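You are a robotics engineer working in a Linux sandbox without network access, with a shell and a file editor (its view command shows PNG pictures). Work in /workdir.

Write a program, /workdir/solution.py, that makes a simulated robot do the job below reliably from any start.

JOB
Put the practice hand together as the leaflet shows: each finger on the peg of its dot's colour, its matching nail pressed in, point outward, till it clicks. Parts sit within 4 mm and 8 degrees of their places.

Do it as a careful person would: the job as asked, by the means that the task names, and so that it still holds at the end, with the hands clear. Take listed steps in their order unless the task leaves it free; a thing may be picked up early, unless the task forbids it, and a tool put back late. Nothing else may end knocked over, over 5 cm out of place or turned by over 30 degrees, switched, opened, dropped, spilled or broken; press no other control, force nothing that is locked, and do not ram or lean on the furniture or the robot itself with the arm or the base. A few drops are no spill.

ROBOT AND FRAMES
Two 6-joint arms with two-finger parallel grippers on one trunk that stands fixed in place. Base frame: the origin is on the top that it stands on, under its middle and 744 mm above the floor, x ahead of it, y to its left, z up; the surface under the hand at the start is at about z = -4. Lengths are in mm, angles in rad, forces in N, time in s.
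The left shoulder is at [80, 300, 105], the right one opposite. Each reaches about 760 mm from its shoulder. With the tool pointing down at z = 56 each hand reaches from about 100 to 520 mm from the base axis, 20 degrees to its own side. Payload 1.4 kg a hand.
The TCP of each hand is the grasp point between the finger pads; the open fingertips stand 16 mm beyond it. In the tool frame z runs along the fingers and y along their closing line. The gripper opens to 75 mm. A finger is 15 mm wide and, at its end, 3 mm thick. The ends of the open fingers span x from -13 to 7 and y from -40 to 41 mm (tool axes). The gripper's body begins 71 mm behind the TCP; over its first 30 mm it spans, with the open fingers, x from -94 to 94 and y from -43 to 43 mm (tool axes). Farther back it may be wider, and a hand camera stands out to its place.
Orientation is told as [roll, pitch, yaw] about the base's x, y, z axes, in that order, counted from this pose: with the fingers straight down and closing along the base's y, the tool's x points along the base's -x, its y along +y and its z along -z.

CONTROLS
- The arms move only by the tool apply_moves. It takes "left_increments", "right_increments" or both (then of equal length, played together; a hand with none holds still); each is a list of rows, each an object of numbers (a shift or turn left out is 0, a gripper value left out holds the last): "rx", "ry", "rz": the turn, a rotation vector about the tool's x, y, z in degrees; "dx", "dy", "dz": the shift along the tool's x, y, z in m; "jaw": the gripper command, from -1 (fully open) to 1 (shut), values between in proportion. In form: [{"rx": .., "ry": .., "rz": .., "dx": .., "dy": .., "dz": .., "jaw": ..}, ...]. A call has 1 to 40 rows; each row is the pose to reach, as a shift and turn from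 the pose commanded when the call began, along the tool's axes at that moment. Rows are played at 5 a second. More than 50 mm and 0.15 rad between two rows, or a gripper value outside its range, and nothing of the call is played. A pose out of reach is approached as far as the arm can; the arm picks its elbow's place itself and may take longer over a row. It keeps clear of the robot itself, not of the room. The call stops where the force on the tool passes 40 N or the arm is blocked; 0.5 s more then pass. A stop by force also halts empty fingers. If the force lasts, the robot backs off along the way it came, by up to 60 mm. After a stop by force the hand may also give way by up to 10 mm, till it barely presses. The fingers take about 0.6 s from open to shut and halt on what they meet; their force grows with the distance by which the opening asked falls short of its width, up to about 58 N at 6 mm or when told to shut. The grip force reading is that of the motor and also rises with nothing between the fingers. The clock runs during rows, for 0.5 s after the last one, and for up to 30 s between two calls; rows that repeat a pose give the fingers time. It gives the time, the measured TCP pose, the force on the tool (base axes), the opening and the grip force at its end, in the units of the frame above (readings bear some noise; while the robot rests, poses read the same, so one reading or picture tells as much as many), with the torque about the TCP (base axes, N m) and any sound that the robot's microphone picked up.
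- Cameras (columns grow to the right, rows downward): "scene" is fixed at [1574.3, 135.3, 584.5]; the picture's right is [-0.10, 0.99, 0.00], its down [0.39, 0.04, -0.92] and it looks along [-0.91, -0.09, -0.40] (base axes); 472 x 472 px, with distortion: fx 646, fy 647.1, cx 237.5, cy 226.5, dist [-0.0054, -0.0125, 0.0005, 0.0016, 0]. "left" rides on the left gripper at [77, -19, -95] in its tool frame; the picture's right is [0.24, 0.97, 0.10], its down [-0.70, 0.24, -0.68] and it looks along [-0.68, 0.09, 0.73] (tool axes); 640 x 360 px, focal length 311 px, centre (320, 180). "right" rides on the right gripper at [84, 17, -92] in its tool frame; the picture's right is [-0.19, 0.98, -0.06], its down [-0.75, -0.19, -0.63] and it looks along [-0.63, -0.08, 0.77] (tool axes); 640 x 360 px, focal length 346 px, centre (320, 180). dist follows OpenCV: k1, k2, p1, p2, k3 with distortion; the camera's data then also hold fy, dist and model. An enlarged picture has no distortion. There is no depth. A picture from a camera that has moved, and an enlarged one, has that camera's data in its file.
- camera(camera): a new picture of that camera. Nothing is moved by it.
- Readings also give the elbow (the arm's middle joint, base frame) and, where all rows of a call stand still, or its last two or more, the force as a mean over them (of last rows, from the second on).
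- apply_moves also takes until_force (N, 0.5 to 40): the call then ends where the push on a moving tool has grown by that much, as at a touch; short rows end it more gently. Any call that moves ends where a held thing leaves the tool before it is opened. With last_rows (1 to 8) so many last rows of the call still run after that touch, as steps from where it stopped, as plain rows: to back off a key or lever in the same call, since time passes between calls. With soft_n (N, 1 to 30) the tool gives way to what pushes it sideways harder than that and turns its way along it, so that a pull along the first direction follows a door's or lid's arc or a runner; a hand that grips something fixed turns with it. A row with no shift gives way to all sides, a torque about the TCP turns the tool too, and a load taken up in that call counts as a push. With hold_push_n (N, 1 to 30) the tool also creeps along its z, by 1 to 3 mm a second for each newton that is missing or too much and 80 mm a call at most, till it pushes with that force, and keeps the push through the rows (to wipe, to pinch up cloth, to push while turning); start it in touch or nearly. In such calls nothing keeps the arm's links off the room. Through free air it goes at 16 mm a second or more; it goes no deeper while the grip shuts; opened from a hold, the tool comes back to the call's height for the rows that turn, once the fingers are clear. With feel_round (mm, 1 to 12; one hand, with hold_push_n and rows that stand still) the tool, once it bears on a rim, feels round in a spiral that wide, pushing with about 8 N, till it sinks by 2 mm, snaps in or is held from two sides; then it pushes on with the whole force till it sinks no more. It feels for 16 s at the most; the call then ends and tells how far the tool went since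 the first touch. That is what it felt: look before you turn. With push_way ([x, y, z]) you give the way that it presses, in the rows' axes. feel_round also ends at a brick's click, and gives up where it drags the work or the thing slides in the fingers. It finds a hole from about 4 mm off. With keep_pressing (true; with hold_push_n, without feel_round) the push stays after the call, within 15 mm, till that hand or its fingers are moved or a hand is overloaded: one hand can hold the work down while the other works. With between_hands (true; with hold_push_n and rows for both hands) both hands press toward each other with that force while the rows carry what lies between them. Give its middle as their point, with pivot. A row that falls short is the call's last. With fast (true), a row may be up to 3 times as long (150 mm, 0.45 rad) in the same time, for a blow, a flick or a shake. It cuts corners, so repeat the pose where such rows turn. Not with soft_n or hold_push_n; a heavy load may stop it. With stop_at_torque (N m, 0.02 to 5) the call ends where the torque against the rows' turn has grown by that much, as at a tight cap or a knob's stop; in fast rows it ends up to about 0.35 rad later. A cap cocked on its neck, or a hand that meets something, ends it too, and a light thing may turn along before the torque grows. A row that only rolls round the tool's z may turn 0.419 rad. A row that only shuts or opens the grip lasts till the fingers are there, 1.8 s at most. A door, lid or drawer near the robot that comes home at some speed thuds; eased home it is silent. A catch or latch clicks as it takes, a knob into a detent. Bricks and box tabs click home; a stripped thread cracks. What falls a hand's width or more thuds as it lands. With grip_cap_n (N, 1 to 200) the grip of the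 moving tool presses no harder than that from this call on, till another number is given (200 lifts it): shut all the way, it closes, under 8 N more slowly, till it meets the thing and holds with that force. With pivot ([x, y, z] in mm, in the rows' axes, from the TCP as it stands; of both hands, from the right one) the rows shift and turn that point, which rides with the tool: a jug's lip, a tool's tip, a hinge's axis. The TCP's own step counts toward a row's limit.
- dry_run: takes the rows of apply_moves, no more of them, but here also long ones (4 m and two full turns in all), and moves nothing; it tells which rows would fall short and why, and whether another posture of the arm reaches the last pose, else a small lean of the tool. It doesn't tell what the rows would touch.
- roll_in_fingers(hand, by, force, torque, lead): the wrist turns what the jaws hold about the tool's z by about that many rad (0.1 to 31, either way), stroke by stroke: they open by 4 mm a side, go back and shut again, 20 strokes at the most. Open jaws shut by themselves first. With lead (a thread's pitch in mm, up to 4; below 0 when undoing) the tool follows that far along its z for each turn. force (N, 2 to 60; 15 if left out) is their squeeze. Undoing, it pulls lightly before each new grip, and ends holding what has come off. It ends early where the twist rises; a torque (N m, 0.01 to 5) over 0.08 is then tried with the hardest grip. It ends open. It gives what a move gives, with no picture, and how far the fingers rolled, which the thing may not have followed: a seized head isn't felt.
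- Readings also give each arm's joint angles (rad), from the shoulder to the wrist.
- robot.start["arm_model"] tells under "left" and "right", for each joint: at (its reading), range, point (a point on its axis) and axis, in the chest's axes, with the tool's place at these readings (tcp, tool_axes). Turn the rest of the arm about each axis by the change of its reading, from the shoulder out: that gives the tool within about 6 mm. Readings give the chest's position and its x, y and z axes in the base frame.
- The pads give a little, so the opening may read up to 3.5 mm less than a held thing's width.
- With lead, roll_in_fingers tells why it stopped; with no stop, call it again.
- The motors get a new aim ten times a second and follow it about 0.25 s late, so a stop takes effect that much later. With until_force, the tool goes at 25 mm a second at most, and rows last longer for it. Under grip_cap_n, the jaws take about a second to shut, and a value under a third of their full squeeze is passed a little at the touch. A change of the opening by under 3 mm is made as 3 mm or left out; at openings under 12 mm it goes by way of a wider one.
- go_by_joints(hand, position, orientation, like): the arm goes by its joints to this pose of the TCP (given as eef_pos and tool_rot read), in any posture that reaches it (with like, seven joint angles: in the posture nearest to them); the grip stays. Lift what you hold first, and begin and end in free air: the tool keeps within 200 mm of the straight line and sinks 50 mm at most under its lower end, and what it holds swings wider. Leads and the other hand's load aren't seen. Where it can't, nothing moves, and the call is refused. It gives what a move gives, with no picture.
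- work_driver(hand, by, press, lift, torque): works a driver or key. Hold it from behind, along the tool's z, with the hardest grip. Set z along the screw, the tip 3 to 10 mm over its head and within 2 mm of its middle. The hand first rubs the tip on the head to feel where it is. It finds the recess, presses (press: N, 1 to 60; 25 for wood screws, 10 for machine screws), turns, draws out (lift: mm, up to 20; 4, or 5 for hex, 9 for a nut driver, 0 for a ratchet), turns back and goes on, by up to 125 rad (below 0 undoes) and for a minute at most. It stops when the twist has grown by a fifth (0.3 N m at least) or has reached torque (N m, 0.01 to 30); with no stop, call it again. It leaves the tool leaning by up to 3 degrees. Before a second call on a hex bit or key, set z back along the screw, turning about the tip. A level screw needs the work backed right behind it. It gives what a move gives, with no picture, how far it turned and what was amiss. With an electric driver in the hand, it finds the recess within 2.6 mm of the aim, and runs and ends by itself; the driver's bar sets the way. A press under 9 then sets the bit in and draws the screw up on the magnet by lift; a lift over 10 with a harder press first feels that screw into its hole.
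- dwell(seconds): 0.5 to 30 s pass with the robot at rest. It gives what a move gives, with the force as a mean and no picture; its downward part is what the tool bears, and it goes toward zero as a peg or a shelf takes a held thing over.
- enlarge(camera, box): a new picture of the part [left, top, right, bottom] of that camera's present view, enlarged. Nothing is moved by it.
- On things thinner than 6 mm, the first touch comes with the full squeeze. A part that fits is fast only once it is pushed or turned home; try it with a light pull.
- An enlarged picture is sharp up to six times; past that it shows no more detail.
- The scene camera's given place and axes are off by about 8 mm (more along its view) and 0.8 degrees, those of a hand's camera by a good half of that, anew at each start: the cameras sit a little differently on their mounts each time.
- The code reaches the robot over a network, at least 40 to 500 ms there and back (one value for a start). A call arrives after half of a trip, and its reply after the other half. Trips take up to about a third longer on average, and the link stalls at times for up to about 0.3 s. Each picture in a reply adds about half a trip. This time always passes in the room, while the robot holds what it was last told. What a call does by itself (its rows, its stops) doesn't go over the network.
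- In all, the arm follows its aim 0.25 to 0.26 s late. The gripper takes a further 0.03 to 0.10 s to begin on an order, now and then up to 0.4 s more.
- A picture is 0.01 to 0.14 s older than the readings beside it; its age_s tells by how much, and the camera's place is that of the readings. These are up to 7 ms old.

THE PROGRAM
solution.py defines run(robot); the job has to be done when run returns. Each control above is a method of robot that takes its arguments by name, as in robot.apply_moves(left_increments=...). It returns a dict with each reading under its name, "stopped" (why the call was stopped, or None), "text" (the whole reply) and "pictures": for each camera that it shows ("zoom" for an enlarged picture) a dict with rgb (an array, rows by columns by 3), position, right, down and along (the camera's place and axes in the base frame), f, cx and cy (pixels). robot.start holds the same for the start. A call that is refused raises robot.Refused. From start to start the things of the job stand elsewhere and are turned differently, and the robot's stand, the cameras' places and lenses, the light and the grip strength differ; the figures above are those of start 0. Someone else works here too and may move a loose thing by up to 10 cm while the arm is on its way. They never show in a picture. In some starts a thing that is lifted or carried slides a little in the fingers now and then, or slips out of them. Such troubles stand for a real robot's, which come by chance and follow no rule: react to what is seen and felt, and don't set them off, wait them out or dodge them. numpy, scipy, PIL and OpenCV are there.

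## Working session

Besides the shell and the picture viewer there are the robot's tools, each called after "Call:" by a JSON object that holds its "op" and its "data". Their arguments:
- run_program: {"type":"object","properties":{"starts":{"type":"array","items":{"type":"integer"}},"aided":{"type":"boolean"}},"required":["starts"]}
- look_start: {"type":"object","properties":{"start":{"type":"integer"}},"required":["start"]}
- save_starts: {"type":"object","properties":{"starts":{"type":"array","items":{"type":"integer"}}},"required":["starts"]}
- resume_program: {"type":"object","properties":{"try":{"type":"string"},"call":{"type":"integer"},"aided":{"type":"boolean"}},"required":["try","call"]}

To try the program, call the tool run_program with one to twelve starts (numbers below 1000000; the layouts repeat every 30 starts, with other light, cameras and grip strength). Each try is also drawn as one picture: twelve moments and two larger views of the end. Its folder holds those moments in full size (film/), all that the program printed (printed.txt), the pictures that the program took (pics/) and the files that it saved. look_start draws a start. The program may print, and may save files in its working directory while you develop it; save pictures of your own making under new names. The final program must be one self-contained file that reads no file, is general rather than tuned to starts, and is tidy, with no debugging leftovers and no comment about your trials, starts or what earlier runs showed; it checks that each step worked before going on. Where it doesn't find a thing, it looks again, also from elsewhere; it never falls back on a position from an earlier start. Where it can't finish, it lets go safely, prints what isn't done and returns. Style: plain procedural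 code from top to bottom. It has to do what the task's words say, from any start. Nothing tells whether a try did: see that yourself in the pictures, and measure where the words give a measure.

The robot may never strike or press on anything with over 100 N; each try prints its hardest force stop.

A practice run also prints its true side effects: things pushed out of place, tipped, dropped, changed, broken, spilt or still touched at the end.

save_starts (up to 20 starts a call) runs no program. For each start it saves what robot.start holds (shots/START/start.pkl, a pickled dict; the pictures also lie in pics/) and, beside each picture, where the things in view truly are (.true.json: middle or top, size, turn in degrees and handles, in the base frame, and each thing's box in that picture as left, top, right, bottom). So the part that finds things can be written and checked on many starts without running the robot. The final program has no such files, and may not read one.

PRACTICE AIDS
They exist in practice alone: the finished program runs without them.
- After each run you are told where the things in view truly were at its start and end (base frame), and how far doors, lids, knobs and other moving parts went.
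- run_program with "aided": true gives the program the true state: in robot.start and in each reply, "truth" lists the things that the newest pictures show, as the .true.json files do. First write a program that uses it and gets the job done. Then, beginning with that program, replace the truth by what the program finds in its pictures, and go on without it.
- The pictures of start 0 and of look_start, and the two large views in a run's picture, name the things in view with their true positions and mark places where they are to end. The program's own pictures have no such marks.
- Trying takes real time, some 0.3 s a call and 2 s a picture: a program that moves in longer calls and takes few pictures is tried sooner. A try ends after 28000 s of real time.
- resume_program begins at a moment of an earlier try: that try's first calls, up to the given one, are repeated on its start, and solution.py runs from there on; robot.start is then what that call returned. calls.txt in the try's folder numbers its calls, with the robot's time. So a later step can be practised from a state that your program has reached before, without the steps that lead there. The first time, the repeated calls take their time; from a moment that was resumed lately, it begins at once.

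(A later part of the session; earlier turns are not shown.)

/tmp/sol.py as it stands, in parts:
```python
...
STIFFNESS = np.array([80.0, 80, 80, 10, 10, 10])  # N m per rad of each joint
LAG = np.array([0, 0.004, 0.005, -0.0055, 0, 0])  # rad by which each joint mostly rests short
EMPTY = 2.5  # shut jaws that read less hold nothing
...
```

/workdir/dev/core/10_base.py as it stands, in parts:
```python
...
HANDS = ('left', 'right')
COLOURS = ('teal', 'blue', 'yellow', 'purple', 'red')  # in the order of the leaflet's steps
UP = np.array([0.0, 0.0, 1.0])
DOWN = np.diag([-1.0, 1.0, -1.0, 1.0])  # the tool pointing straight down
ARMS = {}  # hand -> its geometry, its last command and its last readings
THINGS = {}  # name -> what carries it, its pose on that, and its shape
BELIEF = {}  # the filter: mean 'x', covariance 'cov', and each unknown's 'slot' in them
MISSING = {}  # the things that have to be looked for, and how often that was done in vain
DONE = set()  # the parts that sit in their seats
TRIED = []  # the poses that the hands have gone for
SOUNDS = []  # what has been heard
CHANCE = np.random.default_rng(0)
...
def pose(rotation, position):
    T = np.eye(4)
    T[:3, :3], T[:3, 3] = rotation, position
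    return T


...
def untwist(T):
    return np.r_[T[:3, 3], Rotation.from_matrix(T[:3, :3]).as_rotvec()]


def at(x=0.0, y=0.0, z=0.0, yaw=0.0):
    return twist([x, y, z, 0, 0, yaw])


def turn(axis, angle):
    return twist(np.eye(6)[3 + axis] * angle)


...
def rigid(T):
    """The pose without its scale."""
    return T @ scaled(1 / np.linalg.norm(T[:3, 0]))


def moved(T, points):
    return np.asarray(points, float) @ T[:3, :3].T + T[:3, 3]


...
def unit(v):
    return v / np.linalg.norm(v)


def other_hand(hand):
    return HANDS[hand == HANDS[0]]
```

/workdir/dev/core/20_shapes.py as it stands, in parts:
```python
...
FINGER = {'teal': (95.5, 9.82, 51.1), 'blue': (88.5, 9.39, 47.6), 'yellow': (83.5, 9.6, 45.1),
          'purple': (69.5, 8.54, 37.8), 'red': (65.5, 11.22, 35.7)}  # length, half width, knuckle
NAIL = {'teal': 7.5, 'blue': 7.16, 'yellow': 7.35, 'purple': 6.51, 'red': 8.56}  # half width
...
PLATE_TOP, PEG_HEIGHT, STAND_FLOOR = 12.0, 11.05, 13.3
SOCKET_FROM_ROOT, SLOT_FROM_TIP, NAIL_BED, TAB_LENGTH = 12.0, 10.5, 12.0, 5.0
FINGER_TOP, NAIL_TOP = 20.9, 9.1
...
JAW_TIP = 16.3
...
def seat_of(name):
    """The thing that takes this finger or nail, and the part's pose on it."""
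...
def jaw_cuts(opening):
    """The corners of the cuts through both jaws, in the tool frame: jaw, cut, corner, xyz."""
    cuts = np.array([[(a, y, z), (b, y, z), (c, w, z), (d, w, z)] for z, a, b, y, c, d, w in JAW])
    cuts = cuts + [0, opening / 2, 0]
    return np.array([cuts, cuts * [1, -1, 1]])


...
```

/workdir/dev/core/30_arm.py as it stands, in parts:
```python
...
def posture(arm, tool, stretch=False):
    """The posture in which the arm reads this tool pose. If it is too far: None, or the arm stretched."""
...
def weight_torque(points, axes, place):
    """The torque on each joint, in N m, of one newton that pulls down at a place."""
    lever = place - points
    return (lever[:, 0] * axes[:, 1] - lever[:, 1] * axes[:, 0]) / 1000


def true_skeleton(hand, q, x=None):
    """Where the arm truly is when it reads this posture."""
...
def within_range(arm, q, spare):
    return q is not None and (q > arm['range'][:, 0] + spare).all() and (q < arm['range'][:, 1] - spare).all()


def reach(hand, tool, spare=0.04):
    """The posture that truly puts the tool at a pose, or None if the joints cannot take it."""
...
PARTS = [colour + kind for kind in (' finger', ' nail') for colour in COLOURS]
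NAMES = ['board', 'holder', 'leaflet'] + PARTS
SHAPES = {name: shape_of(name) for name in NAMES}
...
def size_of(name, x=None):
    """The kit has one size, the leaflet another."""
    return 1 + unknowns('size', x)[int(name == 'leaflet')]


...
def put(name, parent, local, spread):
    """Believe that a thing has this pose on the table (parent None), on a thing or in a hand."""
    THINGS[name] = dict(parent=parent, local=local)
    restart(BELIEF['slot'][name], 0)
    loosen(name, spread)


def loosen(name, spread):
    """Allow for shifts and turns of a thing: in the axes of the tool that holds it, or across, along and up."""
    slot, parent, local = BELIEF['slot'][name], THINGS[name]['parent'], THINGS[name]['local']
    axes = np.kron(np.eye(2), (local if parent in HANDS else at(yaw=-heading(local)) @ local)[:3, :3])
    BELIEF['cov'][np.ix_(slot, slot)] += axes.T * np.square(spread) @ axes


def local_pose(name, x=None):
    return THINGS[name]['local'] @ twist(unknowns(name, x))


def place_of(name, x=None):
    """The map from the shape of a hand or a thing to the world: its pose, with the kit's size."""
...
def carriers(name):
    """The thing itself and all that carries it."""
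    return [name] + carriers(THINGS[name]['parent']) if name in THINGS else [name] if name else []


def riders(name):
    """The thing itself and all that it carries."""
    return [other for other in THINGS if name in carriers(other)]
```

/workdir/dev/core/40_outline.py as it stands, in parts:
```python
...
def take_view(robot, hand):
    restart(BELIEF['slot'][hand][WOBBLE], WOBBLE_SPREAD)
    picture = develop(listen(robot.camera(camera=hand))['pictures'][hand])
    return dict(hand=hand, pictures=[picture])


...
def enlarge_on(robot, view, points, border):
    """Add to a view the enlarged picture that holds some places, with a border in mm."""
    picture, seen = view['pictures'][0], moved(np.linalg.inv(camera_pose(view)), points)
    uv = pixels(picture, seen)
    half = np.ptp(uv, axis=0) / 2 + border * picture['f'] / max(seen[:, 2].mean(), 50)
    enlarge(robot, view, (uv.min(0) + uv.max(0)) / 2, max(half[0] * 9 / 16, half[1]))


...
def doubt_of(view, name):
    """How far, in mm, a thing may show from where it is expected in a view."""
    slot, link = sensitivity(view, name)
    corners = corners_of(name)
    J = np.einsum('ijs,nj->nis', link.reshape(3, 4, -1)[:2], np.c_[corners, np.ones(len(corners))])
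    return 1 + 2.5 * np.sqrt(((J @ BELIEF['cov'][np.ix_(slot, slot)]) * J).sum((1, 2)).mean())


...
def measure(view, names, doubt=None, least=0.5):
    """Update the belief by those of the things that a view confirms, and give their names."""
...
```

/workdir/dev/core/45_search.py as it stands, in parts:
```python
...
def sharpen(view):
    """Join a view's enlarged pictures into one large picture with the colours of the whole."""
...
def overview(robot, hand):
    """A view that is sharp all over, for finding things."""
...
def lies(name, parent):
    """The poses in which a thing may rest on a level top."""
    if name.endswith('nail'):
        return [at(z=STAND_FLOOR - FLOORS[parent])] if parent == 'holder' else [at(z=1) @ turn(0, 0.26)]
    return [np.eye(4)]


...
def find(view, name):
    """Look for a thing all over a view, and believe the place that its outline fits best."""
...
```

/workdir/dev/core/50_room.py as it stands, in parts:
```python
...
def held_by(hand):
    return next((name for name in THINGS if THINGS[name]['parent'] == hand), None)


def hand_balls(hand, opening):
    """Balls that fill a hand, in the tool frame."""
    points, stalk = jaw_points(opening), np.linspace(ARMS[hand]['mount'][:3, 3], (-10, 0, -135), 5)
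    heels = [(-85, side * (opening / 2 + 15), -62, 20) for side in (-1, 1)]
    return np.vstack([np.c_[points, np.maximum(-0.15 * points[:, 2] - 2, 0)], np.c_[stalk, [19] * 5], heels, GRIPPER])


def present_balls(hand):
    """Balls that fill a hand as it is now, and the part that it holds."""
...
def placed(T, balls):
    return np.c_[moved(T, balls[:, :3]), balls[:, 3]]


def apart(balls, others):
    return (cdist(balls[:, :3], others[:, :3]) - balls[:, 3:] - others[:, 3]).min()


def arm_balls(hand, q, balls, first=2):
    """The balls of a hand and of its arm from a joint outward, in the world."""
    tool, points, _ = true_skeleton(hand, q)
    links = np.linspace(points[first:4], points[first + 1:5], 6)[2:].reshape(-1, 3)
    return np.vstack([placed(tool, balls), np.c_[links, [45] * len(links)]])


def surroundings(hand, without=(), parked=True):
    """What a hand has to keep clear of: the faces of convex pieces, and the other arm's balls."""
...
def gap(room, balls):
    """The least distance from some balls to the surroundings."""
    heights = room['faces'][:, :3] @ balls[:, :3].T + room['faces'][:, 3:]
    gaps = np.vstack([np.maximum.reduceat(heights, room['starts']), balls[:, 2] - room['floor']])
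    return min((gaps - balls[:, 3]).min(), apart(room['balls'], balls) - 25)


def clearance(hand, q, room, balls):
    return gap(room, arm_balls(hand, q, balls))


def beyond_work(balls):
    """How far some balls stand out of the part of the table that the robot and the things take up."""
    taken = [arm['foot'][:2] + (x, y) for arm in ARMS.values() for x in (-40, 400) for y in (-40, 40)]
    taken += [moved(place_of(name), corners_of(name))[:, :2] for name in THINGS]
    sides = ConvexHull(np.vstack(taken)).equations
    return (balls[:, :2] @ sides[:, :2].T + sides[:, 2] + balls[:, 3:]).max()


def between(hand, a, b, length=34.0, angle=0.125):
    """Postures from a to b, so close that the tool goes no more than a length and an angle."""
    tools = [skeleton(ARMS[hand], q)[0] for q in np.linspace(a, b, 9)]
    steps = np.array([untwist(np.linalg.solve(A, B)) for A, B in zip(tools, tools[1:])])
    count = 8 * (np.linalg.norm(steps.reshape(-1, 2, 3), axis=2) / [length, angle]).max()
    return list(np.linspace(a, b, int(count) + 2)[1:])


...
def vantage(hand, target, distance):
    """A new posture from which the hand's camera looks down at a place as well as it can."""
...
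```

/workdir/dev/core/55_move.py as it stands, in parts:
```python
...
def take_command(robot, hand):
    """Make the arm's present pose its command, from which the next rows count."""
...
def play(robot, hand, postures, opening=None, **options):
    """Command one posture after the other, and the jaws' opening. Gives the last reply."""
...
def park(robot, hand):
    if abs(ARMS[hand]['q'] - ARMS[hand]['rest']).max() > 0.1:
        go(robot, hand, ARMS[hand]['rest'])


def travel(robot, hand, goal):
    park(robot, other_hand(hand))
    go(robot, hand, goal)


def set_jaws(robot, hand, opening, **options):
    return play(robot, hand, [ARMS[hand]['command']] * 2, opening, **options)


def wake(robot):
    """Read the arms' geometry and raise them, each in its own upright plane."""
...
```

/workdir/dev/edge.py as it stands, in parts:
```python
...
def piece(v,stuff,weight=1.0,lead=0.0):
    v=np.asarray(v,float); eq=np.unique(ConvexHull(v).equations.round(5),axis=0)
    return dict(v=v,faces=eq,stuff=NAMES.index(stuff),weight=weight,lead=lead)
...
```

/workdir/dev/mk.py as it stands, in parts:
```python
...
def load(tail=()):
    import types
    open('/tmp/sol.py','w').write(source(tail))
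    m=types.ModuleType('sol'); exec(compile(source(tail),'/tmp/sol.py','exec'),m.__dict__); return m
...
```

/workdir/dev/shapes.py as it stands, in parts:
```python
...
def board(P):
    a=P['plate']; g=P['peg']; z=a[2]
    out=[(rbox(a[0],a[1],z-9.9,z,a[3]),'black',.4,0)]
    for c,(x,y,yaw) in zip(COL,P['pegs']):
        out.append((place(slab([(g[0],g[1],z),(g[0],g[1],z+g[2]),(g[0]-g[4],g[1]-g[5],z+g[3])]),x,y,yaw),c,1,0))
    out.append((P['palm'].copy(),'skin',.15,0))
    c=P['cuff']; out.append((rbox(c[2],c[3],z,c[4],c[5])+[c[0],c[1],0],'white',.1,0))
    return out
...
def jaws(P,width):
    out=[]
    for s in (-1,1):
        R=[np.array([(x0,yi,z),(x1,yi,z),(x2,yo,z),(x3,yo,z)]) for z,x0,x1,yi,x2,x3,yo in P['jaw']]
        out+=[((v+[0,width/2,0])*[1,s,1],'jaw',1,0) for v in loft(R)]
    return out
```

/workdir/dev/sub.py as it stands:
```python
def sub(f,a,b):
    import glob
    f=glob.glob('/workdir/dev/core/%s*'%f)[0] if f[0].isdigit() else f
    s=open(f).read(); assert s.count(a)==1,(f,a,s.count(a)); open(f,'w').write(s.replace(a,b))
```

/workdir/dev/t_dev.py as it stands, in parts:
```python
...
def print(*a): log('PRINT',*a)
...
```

```bash
cd /workdir/dev && cat > core/60_plan.py <<'E'
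# ---------------------------------------------------------------- choosing grips
# A grip is the tool's pose on a part; a hold is a hand with a grip.

HOVER = 40  # mm above a part or its seat, from where a hand looks and goes straight down
STAND_OFF = 100  # mm from a part in the other hand, from where a hand goes straight in
PITCHES = np.r_[np.arange(-5, 6) * 0.14, np.outer((-1, 1), (0.77, 0.83, 0.87, 0.91, 0.95)).ravel()]


def span(name, grip):
    """How wide a part is between the jaws of a grip."""
    colour, sort = name.split()
    box = np.array((2 * FINGER[colour][1], 33, FINGER_TOP) if sort == 'finger' else (2 * NAIL[colour], 20, 14.6))
    x, y, z = size_of(name) * box * grip[:3, 1]
    return min((np.hypot(x, z) + abs(y)) / (1.001 - grip[1, 1] ** 2), 67)


def grip_cost(name, grip):
    """How badly a grip serves: it should be square to the part, from above, and near a finger's socket."""
    roll = abs(np.arctan2(grip[0, 2], -grip[2, 2]))
    askew = abs(roll - np.round(roll / (np.pi / 2)) * np.pi / 2) + 1.2 * abs(grip[1, 1])
    off = (moved(grip, (0, 0, 11))[1] + (15 if name.endswith('finger') else 2.5)) / 10
    return 4 * np.arcsin(grip[1, 2]) ** 2 + 4 * askew + 3 * (roll > np.pi / 4) + min(off ** 2, 3)


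def grips(name, up=UP):
    """Ways to hold a part whose axes have this way up, roughly the best first: their cost, and the grip."""
    colour, sort = name.split()
    size, face = size_of(name), turn(1, np.round(np.arctan2(up[0], up[2] + 0.2) / (np.pi / 2)) * np.pi / 2)
    if sort == 'finger':
        places = [(-14, 10.5), (-22, 10), (3, 10.5), (8, 10.5), (28 - FINGER[colour][0], 7)]
        skews, sides, sole = np.arange(-3, 4) * 0.26, np.arange(-3, 4) * 0.18, 3.0
    else:
        places, skews, sides, sole = [(-2.5, 7.3), (-15.5, 6.8)], (-0.3, 0, 0.3), np.arange(-4, 5) * 0.18, 0.6
    tools, floor = np.eye(4)[None], (SHAPES[name][2] @ up).min() * size + sole
    for choices in ([at(0, y * size, z * size) @ face for y, z in places], [turn(2, angle) for angle in skews],
                    [turn(1, angle) for angle in sides], [turn(0, angle) for angle in PITCHES],
                    [at(yaw=way * np.pi / 2) @ DOWN @ at(z=-JAW_TIP) for way in (-1, 1)]):
        tools = (tools[:, None] @ np.array(choices)).reshape(-1, 4, 4)
    for tool in sorted(tools, key=lambda tool: grip_cost(name, tool)):
        shut, wide = (moved(tool, jaw_cuts(opening)[:, 0]) for opening in (15, span(name, tool) + 8))
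        bite = ((moved(tool, (0, 0, JAW_TIP)) - shut) @ face[:3, 2]).max(1).min()
        wanted = 7.5 if sort == 'finger' else 4 if abs(face[0, 2]) > 0.5 else max(0.8 + 3 * abs(tool[1, 2]), 1.2)
        sink, fall = -tool[:3, 2] @ face[:3, 2], max(-tool[:3, 2] @ up, 0.1)
        depth = min((wanted - bite) / sink, ((wide @ up).min() - floor) / fall, 6)
        if fall > 0.4 and bite + depth * sink > (-3.5 if sort == 'finger' else -0.6):
            yield grip_cost(name, tool), tool @ at(z=depth)


def tries(tool):
    """How often a hand has gone for this pose before."""
    return sum((abs(tool - other) < [.05, .05, .05, 3]).all() for other in TRIED)


def trouble(hand, tool, room, opening, spare):
    """How awkward it is to come straight down to a pose: 0 if not at all, inf if it cannot be done."""
    q = reach(hand, tool, 0.06)
    high = None if q is None else reach(hand, at(z=HOVER) @ tool, 0.06)
    if high is None:
        return np.inf
    balls = hand_balls(hand, opening)
    free = min(clearance(hand, q, room, balls), clearance(hand, high, room, balls) - 3)
    slack = abs(q[:, None] - ARMS[hand]['range']).min()
    return np.inf if free < -1 else max(spare - free, 0) + 3 * max(-free, 0) + 4 * max(0.2 - slack, 0) + tries(tool) / 2


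def seating(name, hand, grip, room):
    """How awkward it is to seat a part with a hold."""
    cost = grip_cost(name, grip)
    return cost + trouble(hand, seat_pose(name) @ grip, room, span(name, grip) + 2, 0.5) if cost < 2.6 else np.inf


def seatings(name):
    """The three best holds for seating a part, and the cost above which it pays to change to them."""
    rooms, best = {hand: surroundings(hand, riders(name)) for hand in HANDS}, [(np.inf,)] * 3
    for cost, grip in grips(name):
        if cost > min(best[-1][0], 2.6):
            break
        best += [(seating(name, hand, grip, rooms[hand]), hand, grip) for hand in HANDS]
        best = sorted(best, key=lambda option: option[0])[:3]
    if best[0][0] == np.inf:
        raise RuntimeError("no hand can reach the %s's seat" % name)
    return [option[1:] for option in best if option[0] < np.inf], best[0][0] + (1 if name.endswith('finger') else 2)


def catches(name):
    """The grips by which a hand takes a part from the other: from above, or a pinch of a nail's point."""
    square = [grip for cost, grip in itertools.takewhile(lambda option: option[0] < 3.4, grips(name))
              if abs(grip[0, 1]) > 0.999 and abs(grip[1, 2]) < 0.45 and (cost < 1 or name.endswith('finger'))]
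    point = at(0, -12 * size_of(name), 6.8 * size_of(name)) @ turn(0, np.pi / 2)
    return square + [point @ DOWN @ at(z=-JAW_TIP, yaw=yaw) for yaw in (0, np.pi) if name.endswith('nail')]


def side_by_side(name, hand, grip, catch):
    """Is there room on a part for one hand with a grip and the other with a catch?"""
    hands = ((hand, grip), (other_hand(hand), catch))
    return apart(*(placed(tool, np.vstack([hand_balls(owner, span(name, tool) + more) for more in (-4, 2, 8)]))
                   for owner, tool in hands)) > 2.5


def best_pick(name):
    """The hold by which to pick a part up, with a view to what has to follow."""
    here, detour, offers = rigid(place_of(name)), seatings(name)[1], catches(name)
    without = riders(name) + ['holder'] * (THINGS[name]['parent'] == 'holder')
    rooms, best, least = {hand: surroundings(hand, without) for hand in HANDS}, None, np.inf
    for cost, grip in grips(name, here[2, :3]):
        if cost + min(cost, detour) > least or best and cost > best[0] + 1.5:
            break
        for hand in HANDS:
            total = cost + trouble(hand, here @ grip, rooms[hand], span(name, grip) + 8, 2.5)
            if total < least:
                total += min(seating(name, hand, grip, rooms[hand]), detour)
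            if total < least and (here[2, 2] > 0.9 or any(side_by_side(name, hand, grip, catch) for catch in offers)):
                best, least = (cost, hand, grip), total
    if best is None:
        miss(name, 'no hand can take the %s')
    return best[1:]


def free_spot(name, lie, holds):
    """A pose for a part on the bare table between the things that suits all these holds, or None."""
    rooms = {hand: surroundings(hand) for hand in HANDS}
    taken = [arm['foot'][:2] for arm in ARMS.values()] + BELIEF['table']
    sides, things = ConvexHull(taken).equations, dict(rooms[holds[0][0]], floor=-np.inf)
    spots = CHANCE.uniform(np.min(taken, axis=0), np.max(taken, axis=0), (1500, 2))
    spots = spots[(spots @ sides[:, :2].T + sides[:, 2]).max(1) < -40]
    cost = sum((np.linalg.norm(spots - ARMS[hand]['foot'][:2], axis=1) - 340) ** 2 / 100 for hand, _ in holds)
    cost += 0.1 * np.linalg.norm(spots - place_of(name)[:2, 3], axis=1)
    corners = np.c_[corners_of(name), np.zeros(len(corners_of(name)))]
    poses = (at(x, y, 0, CHANCE.uniform(-np.pi, np.pi)) @ lie for x, y in spots[np.argsort(cost)])
    for T in itertools.islice((T for T in poses if gap(things, placed(T, corners)) > 35), 150):
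        if all(trouble(hand, T @ grip, rooms[hand], span(name, grip) + 8, 0.3) < 0.2 for hand, grip in holds):
            return T
    return None


def meeting(name, hand, grip, catch):
    """A pose for a part in the air in which one hand can give it to the other, or None."""
    holds = [(hand, grip), (other_hand(hand), catch)]
    holds += [(owner, tool @ at(z=-STAND_OFF)) for owner, tool in holds]
    rooms, best, least = {owner: surroundings(owner) for owner in HANDS}, None, np.inf
    for rotation in Rotation.from_quat(CHANCE.normal(size=(30000, 4))).as_matrix():
        T = pose(rotation, CHANCE.uniform((150, -150, 70), (480, 150, 280)))
        if T[2, 3] < least and all(within_range(ARMS[owner], posture(ARMS[owner], T @ tool), 0.25)
                                   for owner, tool in holds):
            bodies = [arm_balls(owner, posture(ARMS[owner], T @ tool), hand_balls(owner, 30)) for owner, tool in holds]
            if (all(gap(rooms[owner], body) > 35 and beyond_work(body) < 100 for (owner, _), body in zip(holds, bodies))
                    and gap(rooms[hand], np.array([[*T[:3, 3], 0]])) > np.ptp(corners_of(name)) + 20
                    and apart(*(body[body[:, 3] > 15] for body in bodies[:2])) > 20):
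                best, least = T, T[2, 3]
    return best
E
cat > core/70_look.py <<'E'
# ---------------------------------------------------------------- looking

LOOKOUTS = [(340, 0), (320, 280), (580, 80), (130, 80), (520, 330), (200, 420), (720, 150)]  # x, y to its side


def close_view(robot, hand, places):
    """A view from where the hand is, sharpest around some places."""
    view = take_view(robot, hand)
    enlarge_on(robot, view, places, 12)
    return view


def outline_of(name):
    return moved(place_of(name), corners_of(name))


def nearest_hand(place):
    return min(HANDS, key=lambda hand: np.linalg.norm(ARMS[hand]['foot'] - place))


def look_around(robot, hand, target, distance, names):
    """Look at a place from a new side. Gives the names of the things that were seen."""
    if not held_by(hand) and ARMS[hand]['opening'] < 70 and not BELIEF['floor']:
        set_jaws(robot, hand, 75)
    travel(robot, hand, vantage(hand, np.array(target, float), distance))
    view, seen = overview(robot, hand), []
    for name in names:
        if carriers(name)[-1] in HANDS:
            continue
        if name in THINGS and doubt_of(view, name) < 12 and measure(view, [name]) or find(view, name):
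            seen.append(name)
            MISSING.pop(name, None)
    return seen


def survey(robot):
    """Find the things from high above, then let each arm take its bearings on the board."""
    wanted, sightings = NAMES[:-len(COLOURS)], dict.fromkeys(HANDS, 0)
    for round_ in range(4):
        for hand, side in zip(HANDS, (1, -1)):
            for k in (2 * round_, 2 * round_ + 1):
                if sightings[hand] < 4 or not all(name in THINGS for name in wanted):
                    x, y = LOOKOUTS[k % len(LOOKOUTS)]
                    sightings[hand] += len(look_around(robot, hand, (x, side * y, 0), 520, wanted))
    if 'board' not in THINGS:
        raise RuntimeError('the board is nowhere to be seen')
    BELIEF['floor'] = 0
    for hand, distance in itertools.product(HANDS[::-1], (340, 260)):
        look_around(robot, hand, place_of('board')[:3, 3], distance, wanted)
    BELIEF['table'] = [corner[:2] for name in THINGS for corner in outline_of(name)]


def miss(name, why='the %s is not where it was'):
    MISSING.setdefault(name, 0)
    raise RuntimeError(why % name)


def look_for(robot, name):
    """Look once more for a missing thing: first around where it was believed, then all over the table."""
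    last = next(place_of(other)[:3, 3] for other in (name, 'holder', 'board') if other in THINGS)
    near = nearest_hand(last)
    looks = [(near, last, 260), (near, last, 340), (other_hand(near), last, 300), (near, last, 200)]
    looks += [(hand, (x, y * side, 0), 400) for hand, side in zip(HANDS, (1, -1)) for x, y in LOOKOUTS[:6]]
    look = looks[MISSING[name] % len(looks)]
    MISSING[name] += 1
    look_around(robot, *look, sorted(NAMES, key=lambda other: other in PARTS and other in MISSING))
E
cat > core/80_work.py <<'E'
# ---------------------------------------------------------------- picking up and setting down

IN_JAWS = [.2, .1, .2, .005, .005, .005]  # how far a held part creeps between two looks


def aim(hand, tool):
    q = reach(hand, tool, 0.015)
    if q is None:
        raise RuntimeError("a place is out of the %s arm's reach" % hand)
    return q


def approach(robot, hand, goal):
    """Go to hover over a pose."""
    TRIED.append(goal)
    travel(robot, hand, aim(hand, at(z=HOVER) @ goal))
    ARMS[hand]['way_out'] = HOVER * UP


def close_in(robot, hand, goal, distances, within=np.inf):
    """Come straight toward a pose in steps, each making up for what the joints lagged in the last.

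    The last step is repeated till the jaws' tips are within so many mm in x, y and z.
    """
    arm = ARMS[hand]
    for distance in distances + distances[-1:] * 4:
        tool = at(*distance * unit(arm['way_out'])) @ goal
        play(robot, hand, between(hand, arm['command'], aim(hand, tool) + arm['lag'], 10))
        arm['lag'] = np.clip(0.4 * arm['lag'] + 0.6 * (arm['command'] - arm['q']), -0.025, 0.025)
        error = np.linalg.norm(moved(place_of(hand) - tool, (0, 0, JAW_TIP)) / within)
        if distance == distances[-1] and error < 1:
            return
    if error > 3:
        raise RuntimeError('something is in the way of the %s hand' % hand)


def press(robot, hand, goal, place, force):
    """Push straight down at a place, with the tool at a pose. Gives how far above that it stays."""
    arm, q = ARMS[hand], aim(hand, goal)
    lean = force * weight_torque(*true_skeleton(hand, q)[1:], place) / STIFFNESS
    steps = between(hand, arm['command'], q + arm['lag'] + lean, 3 + force / 4)
    play(robot, hand, steps + steps[-1:])
    return (moved(place_of(hand) @ np.linalg.inv(goal), place) - place)[2]


def withdraw(robot, hand):
    """Back straight out, the way that the hand has come in."""
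    arm = ARMS[hand]
    way = HOVER * UP if arm['way_out'] is None else arm['way_out']
    steps = (reach(hand, at(*shift) @ place_of(hand), 0.01) for shift in np.linspace(8 * unit(way), way, 6))
    steps = [q + LAG for q in itertools.takewhile(lambda q: q is not None, steps)]
    arm.update(way_out=None, lag=LAG)
    if steps:
        play(robot, hand, between(hand, arm['command'], steps[0], 12) + steps[1:])


def grip_on(name):
    return np.linalg.inv(local_pose(name))


def check_hold(robot, hand, name):
    """Measure how a part sits in the jaws, in which it may have slid or rolled."""
    view, before = close_view(robot, hand, outline_of(name)), outline_of(name)
    loosen(name, IN_JAWS)
    if not measure(view, [name], least=0.7) or abs(outline_of(name) - before).max() > 1.5:
        if not choose(sharpen(view), name, places_in_jaws(name), 0.4):
            miss(name, 'the %s does not show in the jaws')


def grasp(robot, hand, name, grip, doubt, within):
    """From close by: look at a part, close in on it, and shut the jaws."""
    for distances, tolerance in (((HOVER - 10, 24, 18), np.inf), ((9, 4, 0), within)):
        loosen(name, doubt)
        if not measure(close_view(robot, hand, outline_of(name)), [name]):
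            miss(name)
        close_in(robot, hand, rigid(place_of(name)) @ grip, distances, tolerance)
    set_jaws(robot, hand, 0)
    if ARMS[hand]['opening'] < EMPTY:
        miss(name, 'the jaws have missed the %s')
    put(name, hand, np.linalg.solve(place_of(hand), rigid(place_of(name))), [1, 1, 1, .1, .05, .05])


def pick(robot, name, hand, grip):
    set_jaws(robot, hand, span(name, grip) + 8)
    approach(robot, hand, rigid(place_of(name)) @ grip)
    grasp(robot, hand, name, grip, [1.5, 1.5, 0, 0, 0, .03], (1.4, 1.4, 0.6) if name.endswith('nail') else 1.8)
    withdraw(robot, hand)
    check_hold(robot, hand, name)


def set_down(robot, name, hand, spot):
    approach(robot, hand, spot @ grip_on(name))
    if name not in MISSING:
        check_hold(robot, hand, name)
    goal, opening = spot @ grip_on(name), ARMS[hand]['opening']
    close_in(robot, hand, goal, (16, 7, 2), 2.5)
    press(robot, hand, goal, goal[:3, 3], 1)
    set_jaws(robot, hand, opening + 9)
    put(name, None, spot, [2, 2, .3, .02, .02, .05])
    withdraw(robot, hand)
    if not measure(close_view(robot, hand, outline_of(name)), [name], least=0.7):
        miss(name)


def put_aside(robot, name, hand):
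    """Lay a held part on the bare table, whichever way up."""
    holds = [(hand, grip_on(name))]
    balls = present_balls(hand)
    hanging = at(z=(balls[:, 2] + balls[:, 3]).max() + 0.5) @ DOWN @ local_pose(name)
    for lie in (lies(name, None)[0], hanging):
        spot = free_spot(name, lie, holds)
        if spot is not None:
            return set_down(robot, name, hand, spot)
    raise RuntimeError('there is no room to set the %s down' % name)


def hand_over(robot, name, giver, catch, spot):
    taker = other_hand(giver)
    set_jaws(robot, taker, span(name, catch) + 8)
    travel(robot, giver, aim(giver, spot @ grip_on(name)))
    check_hold(robot, giver, name)
    if not side_by_side(name, giver, grip_on(name), catch):
        raise RuntimeError('the %s has slid in the jaws' % name)
    goal = rigid(place_of(name)) @ catch
    go(robot, taker, aim(taker, goal @ at(z=-STAND_OFF)))
    ARMS[taker]['way_out'] = -STAND_OFF * goal[:3, 2]
    close_in(robot, taker, goal, (70, HOVER))
    grasp(robot, taker, name, catch, [1.5, 1.5, 1.5, .02, .02, .02], 0.9)
    set_jaws(robot, giver, ARMS[giver]['opening'] + 10)
    ARMS[taker]['way_out'], ARMS[giver]['way_out'] = None, -STAND_OFF * place_of(giver)[:3, 2]
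    withdraw(robot, giver)
    check_hold(robot, taker, name)


def change_grip(robot, name, hand, goals):
    """Get a held part nearer to one of some holds: set it down upright, or give it to the other hand."""
    grip, taker = grip_on(name), other_hand(hand)
    for holds in [[(hand, grip), goal] for goal in goals] + [[(hand, grip)]] if grip[2, 2] < -0.5 else []:
        spot = free_spot(name, lies(name, None)[0], holds)
        if spot is not None:
            return set_down(robot, name, hand, spot)
    room = surroundings(taker)
    offers = sorted(catches(name), key=lambda catch: min(seating(name, taker, catch, room), grip_cost(name, catch) + 2))
    for catch in itertools.islice((catch for catch in offers if side_by_side(name, hand, grip, catch)), 6):
        spot = meeting(name, hand, grip, catch)
        if spot is not None:
            return hand_over(robot, name, hand, catch, spot)
    return put_aside(robot, name, hand)


# ---------------------------------------------------------------- fitting

def seat_error(name):
    """How far a part is shifted and turned from its seat."""
    if THINGS[name]['parent'] != seat_of(name)[0]:
        return np.full(6, np.inf)
    return abs(untwist(np.linalg.solve(seat_of(name)[1], local_pose(name))))


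def sits_home(name):
    return (seat_error(name) < [2.5, 2.5, 2.2, .1, .1, .1]).all()


def clicks():
    return SOUNDS.count('snap') - SOUNDS.count('pop')


def look_at_board(robot, hand, name):
    """Measure a part together with the board and all on it, which may have been nudged."""
    for other in {name, *riders('board')}:
        play_in_seat = [.2, .2, .1, .002, .02, .01] if 'finger' in other else [.1, .1, .1, .005, .005, .005]
        loosen(other, {None: [1, 1, 0, 0, 0, .01], hand: IN_JAWS}.get(THINGS[other]['parent'], play_in_seat))
    view = close_view(robot, hand, np.vstack([outline_of(name), seat_pose(name)[:3, 3]]))
    seen = measure(view, dict.fromkeys([name] + riders('board')))
    if seat_of(name)[0] not in seen:
        MISSING.setdefault('board', 0)
        miss(seat_of(name)[0])
    if name not in seen and name != held_by(hand):
        miss(name)


def press_in(robot, hand, name, goal):
    """Press harder and harder till a finger is down or a nail clicks, and ease off. Did it go down?"""
    nail, before, seat = name.endswith('nail'), clicks(), seat_pose(name)[:3, 3]
    for force in (0, 4, 11, 18, 24, 29):
        height = press(robot, hand, goal, seat, force)
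        if force == 4 and height > 7 and held_by(hand):
            return False
        if clicks() > before if nail else force > 4 and height < 0.5:
            break
    return press(robot, hand, goal, seat, 3 if nail else 1) < 3 or clicks() > before


def confirm(robot, hand, name):
    """Leave a part in its seat and see that it is home. A nail must have clicked."""
    withdraw(robot, hand)
    set_jaws(robot, hand, 50)
    put(name, *seat_of(name), [.7, .7, 1, .02, .03, .03])
    look_at_board(robot, hand, name)
    if not (clicks() > sum(part.endswith('nail') for part in DONE) if name.endswith('nail') else sits_home(name)):
        raise RuntimeError('the %s is not home yet' % name)
    DONE.add(name)


def insert(robot, name, hand):
    nail, goal = name.endswith('nail'), seat_pose(name) @ grip_on(name)
    rim = size_of(name) * (TAB_LENGTH if nail else PEG_HEIGHT)
    stray = at(*CHANCE.normal(0, 0.3 * max(tries(goal) - 0.5, 0), 2))
    approach(robot, hand, goal)
    check_hold(robot, hand, name)
    for heights, within in (((rim + 16, rim + 10), np.inf), ((rim + 6, rim + 3, rim + 1), (0.6, 0.6, 3))):
        look_at_board(robot, hand, name)
        goal = stray @ seat_pose(name) @ grip_on(name)
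        close_in(robot, hand, goal, heights, within)
    if not press_in(robot, hand, name, goal):
        raise RuntimeError('the %s has not gone into its seat' % name)
    set_jaws(robot, hand, ARMS[hand]['opening'] + (8 if nail else 4.5))
    put(name, *seat_of(name), IN_JAWS)
    confirm(robot, hand, name)


def push_home(robot, name, hand, grip):
    """Press from above on a part that stands in its seat but is not home."""
    top = size_of(name) * np.array([0, -1, NAIL_TOP if name.endswith('nail') else FINGER_TOP - 1])
    tool = at(*top - moved(grip, (0, 0, JAW_TIP))) @ grip
    set_jaws(robot, hand, 50)
    approach(robot, hand, seat_pose(name) @ tool)
    look_at_board(robot, hand, name)
    set_jaws(robot, hand, 3)
    goal, proud = seat_pose(name) @ tool, seat_error(name)[2]
    close_in(robot, hand, goal, (proud + 14, proud + 7, proud + 3), (0.8, 0.8, 3))
    press_in(robot, hand, name, goal)
    confirm(robot, hand, name)
E
cat > core/90_run.py <<'E'
# ---------------------------------------------------------------- the job

PATIENCE = 60  # for each part: a step uses one of it, a step that goes wrong four


def recover(robot):
    """After a step went wrong: note what has slipped out of the hands, and back them out."""
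    for hand, arm in ARMS.items():
        name = held_by(hand)
        if name and arm['opening'] < EMPTY:
            put(name, None, at(*place_of(name)[:2, 3]), ON_TABLE)
            MISSING.setdefault(name, 0)
        if arm['halted'] or arm['way_out'] is not None:
            withdraw(robot, hand)
        if arm['halted']:
            take_command(robot, hand)


def attempt(robot, step, *arguments):
    """Take a step, and tell whether it worked."""
    try:
        recover(robot)
        step(robot, *arguments)
    except (RuntimeError, robot.Refused) as setback:
        print(setback)
        return False
    return True


def advance(robot, name):
    """Take the next step that brings a part nearer to its seat."""
    for hand in HANDS:
        if held_by(hand) in MISSING or held_by(hand) not in (None, name):
            return put_aside(robot, held_by(hand), hand)
    for needed in ('board', seat_of(name)[0], name):
        if needed in MISSING:
            return look_for(robot, needed)
    hand, (holds, detour) = THINGS[name]['parent'], seatings(name)
    if (seat_error(name) < [2.5, 2.5, 9, .25, .25, .15]).all():
        return push_home(robot, name, *holds[0])
    if hand not in HANDS:
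        return pick(robot, name, *best_pick(name))
    if seating(name, hand, grip_on(name), surroundings(hand)) < detour + 0.7:
        return insert(robot, name, hand)
    return change_grip(robot, name, hand, holds)


def inspect(robot):
    """Look the finished hand over, and take back what does not show in its seat."""
    for name in PARTS:
        loosen(name, [.5, .5, 1.5, .02, .02, .02] if name.endswith('finger') else IN_JAWS)
    middle = np.mean([seat_pose(name)[:3, 3] for name in PARTS], axis=0)
    unseen = set(PARTS)
    for distance in (230, 260, 300):
        if unseen:
            unseen -= set(look_around(robot, nearest_hand(middle), middle, distance, ['board'] + PARTS))
    DONE.difference_update(name for name in PARTS if name in unseen or not sits_home(name))


def assemble(robot):
    """Fit the parts in the leaflet's order, each till it is done or the patience with it ends."""
    for name in PARTS:
        patience = PATIENCE
        while name not in DONE and patience > 0:
            patience -= 1 if attempt(robot, advance, name) else 4
        if name not in DONE:
            return False
    return True


def stand_back(robot):
    for hand in HANDS:
        if held_by(hand):
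            put_aside(robot, held_by(hand), hand)
    for hand in HANDS:
        park(robot, hand)


def run(robot):
    wake(robot)
    if any(attempt(robot, survey) for _ in range(3)):
        for _ in range(3):
            if not assemble(robot) or attempt(robot, inspect) and len(DONE) == len(PARTS):
                break
    if not any(attempt(robot, stand_back) for _ in range(4)):
        print('Not done: the hands are not clear.')
    if len(DONE) < len(PARTS):
        print('Not done:', ', '.join(name for name in PARTS if name not in DONE))
    else:
        print('The practice hand is together.')
E
python3 - <<'E'
from sub import sub
sub('50','''def middle_of(name):''','''def seat_pose(name):
    parent, local = seat_of(name)
    return rigid(place_of(parent) @ local)


def middle_of(name):''')
sub('50','''def seat_pose(name):''','''@functools.lru_cache(None)
def skin_of(name):
    return np.unique(np.vstack([piece['corners'] for piece in SHAPES[name][0]]), axis=0)


def seat_pose(name):''')
sub('50','''def corners_of(name):''','''@functools.lru_cache(None)
def corners_of(name):''')
sub('50','''    skin = np.unique(np.vstack([piece['corners'] for piece in SHAPES[name][0]]), axis=0)
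    return np.vstack([balls, np.c_[moved(local_pose(name), skin * size_of(name)), np.zeros(len(skin))]])''','''    skin = moved(local_pose(name), skin_of(name) * size_of(name))
    return np.vstack([balls, np.c_[skin, np.zeros(len(skin))]])''')
sub('60','SHAPES[name][2]','skin_of(name)')
E
grep -h TRUTH /workdir/runs/018_start{13,22}/log.txt | sed -E "s/'//g; s/(name|centre|size|foot_top_z|practice|false):? //g; s/\.0//g" | cut -c1-150; python3 -c "
import pickle;s=pickle.load(open('/workdir/shots/13/start.pkl','rb'));print(s['text'][:300])"
```

```text
 179  194.7 TRUTH {teal nail, [271, 29, -2], [16, 31, 10], yaw: 127, tilt: 180, [-6, 3], n: 179}
 219  234 TRUTH {blue nail, [204, 51, -2], [15, 31, 10], yaw: 139, tilt: 180, [-6, 3], n: 219}
 258  271.5 TRUTH {yellow nail, [238, 57, 1], [15, 31, 10], yaw: -69, tilt: 90, [-6, 9], n: 258}
 298  317.2 TRUTH {purple nail, [352, -129, 10], [14, 31, 10], yaw: 145, tilt: 44, [2, 18], n: 298}
 337  356.8 TRUTH {red nail, [356, -104, 11], [18, 31, 10], yaw: -72, tilt: 180, [6, 15], n: 337}
 379  412.4 TRUTH {middle finger, [135, 104, 4], [19, 96, 20], yaw: 160, tilt: 0, [-6, 14], n: 379}
 420  459.6 TRUTH {ring finger, [366, 153, 4], [18, 89, 20], yaw: -174, tilt: 0, [-6, 14], n: 420}
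 461  505.3 TRUTH {index finger, [336, 244, 4], [19, 84, 20], yaw: 136, tilt: 0, [-6, 14], n: 461}
 501  549.7 TRUTH {little finger, [353, -84, 17], [17, 69, 20], yaw: -102, tilt: 74, [5, 30], n: 501}
 542  596.6 TRUTH {thumb, [293, -113, 16], [22, 65, 20], yaw: -71, tilt: 0, [6, 26], n: 542}
 165  141.1 TRUTH {teal nail, [88, 24, -3], [14, 29, 9], yaw: 86, tilt: 180, [-7, 2], n: 165}
 208  173 TRUTH {blue nail, [224, 122, -3], [14, 29, 9], yaw: -55, tilt: 180, [-7, 2], n: 208}
 247  200.7 TRUTH {yellow nail, [196, 25, -3], [14, 29, 9], yaw: 5, tilt: 39, [-11, 5], n: 247}
 293  240.2 TRUTH {purple nail, [243, -102, -3], [13, 29, 9], yaw: -23, tilt: 180, [-7, 2], n: 283}
 332  269.1 TRUTH {red nail, [298, -88, 8], [16, 29, 9], yaw: -37, tilt: 15, [0, 16], n: 332}
 374  306.3 TRUTH {middle finger, [122, -14, 1], [18, 89, 19], yaw: 31, tilt: 90, [-8, 11], n: 374}
 414  338.7 TRUTH {ring finger, [383, 139, 1], [17, 82, 19], yaw: 65, tilt: 90, [-8, 10], n: 414}
 454  367.8 TRUTH {index finger, [450, 179, 2], [17, 78, 19], yaw: 104, tilt: 0, [-7, 12], n: 454}
 495  407.1 TRUTH {little finger, [339, -92, 14], [15, 64, 19], yaw: -10, tilt: 0, [4, 23], n: 495}
 535  438.2 TRUTH {thumb, [321, -21, 14], [20, 60, 19], yaw: -4, tilt: 0, [4, 23], n: 535}
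clock: 0.0
left_eef_pos: [396.3, 296.6, 117.1]
left_tool_rot: [-0.005, 0.018, -0.002]
left_wrist_force: [-1.3, -0.2, 0.1]
left_wrist_torque: [0.03, 0.01, -0.05]
left_grip_width: 75.0
left_gripper_force: 0.0
left_joint angles: [0.007, 0.44, 0.0, 1.321, 1.398, 1.566, 0.005]
left_elbow: [192.0, 299.0, 
```

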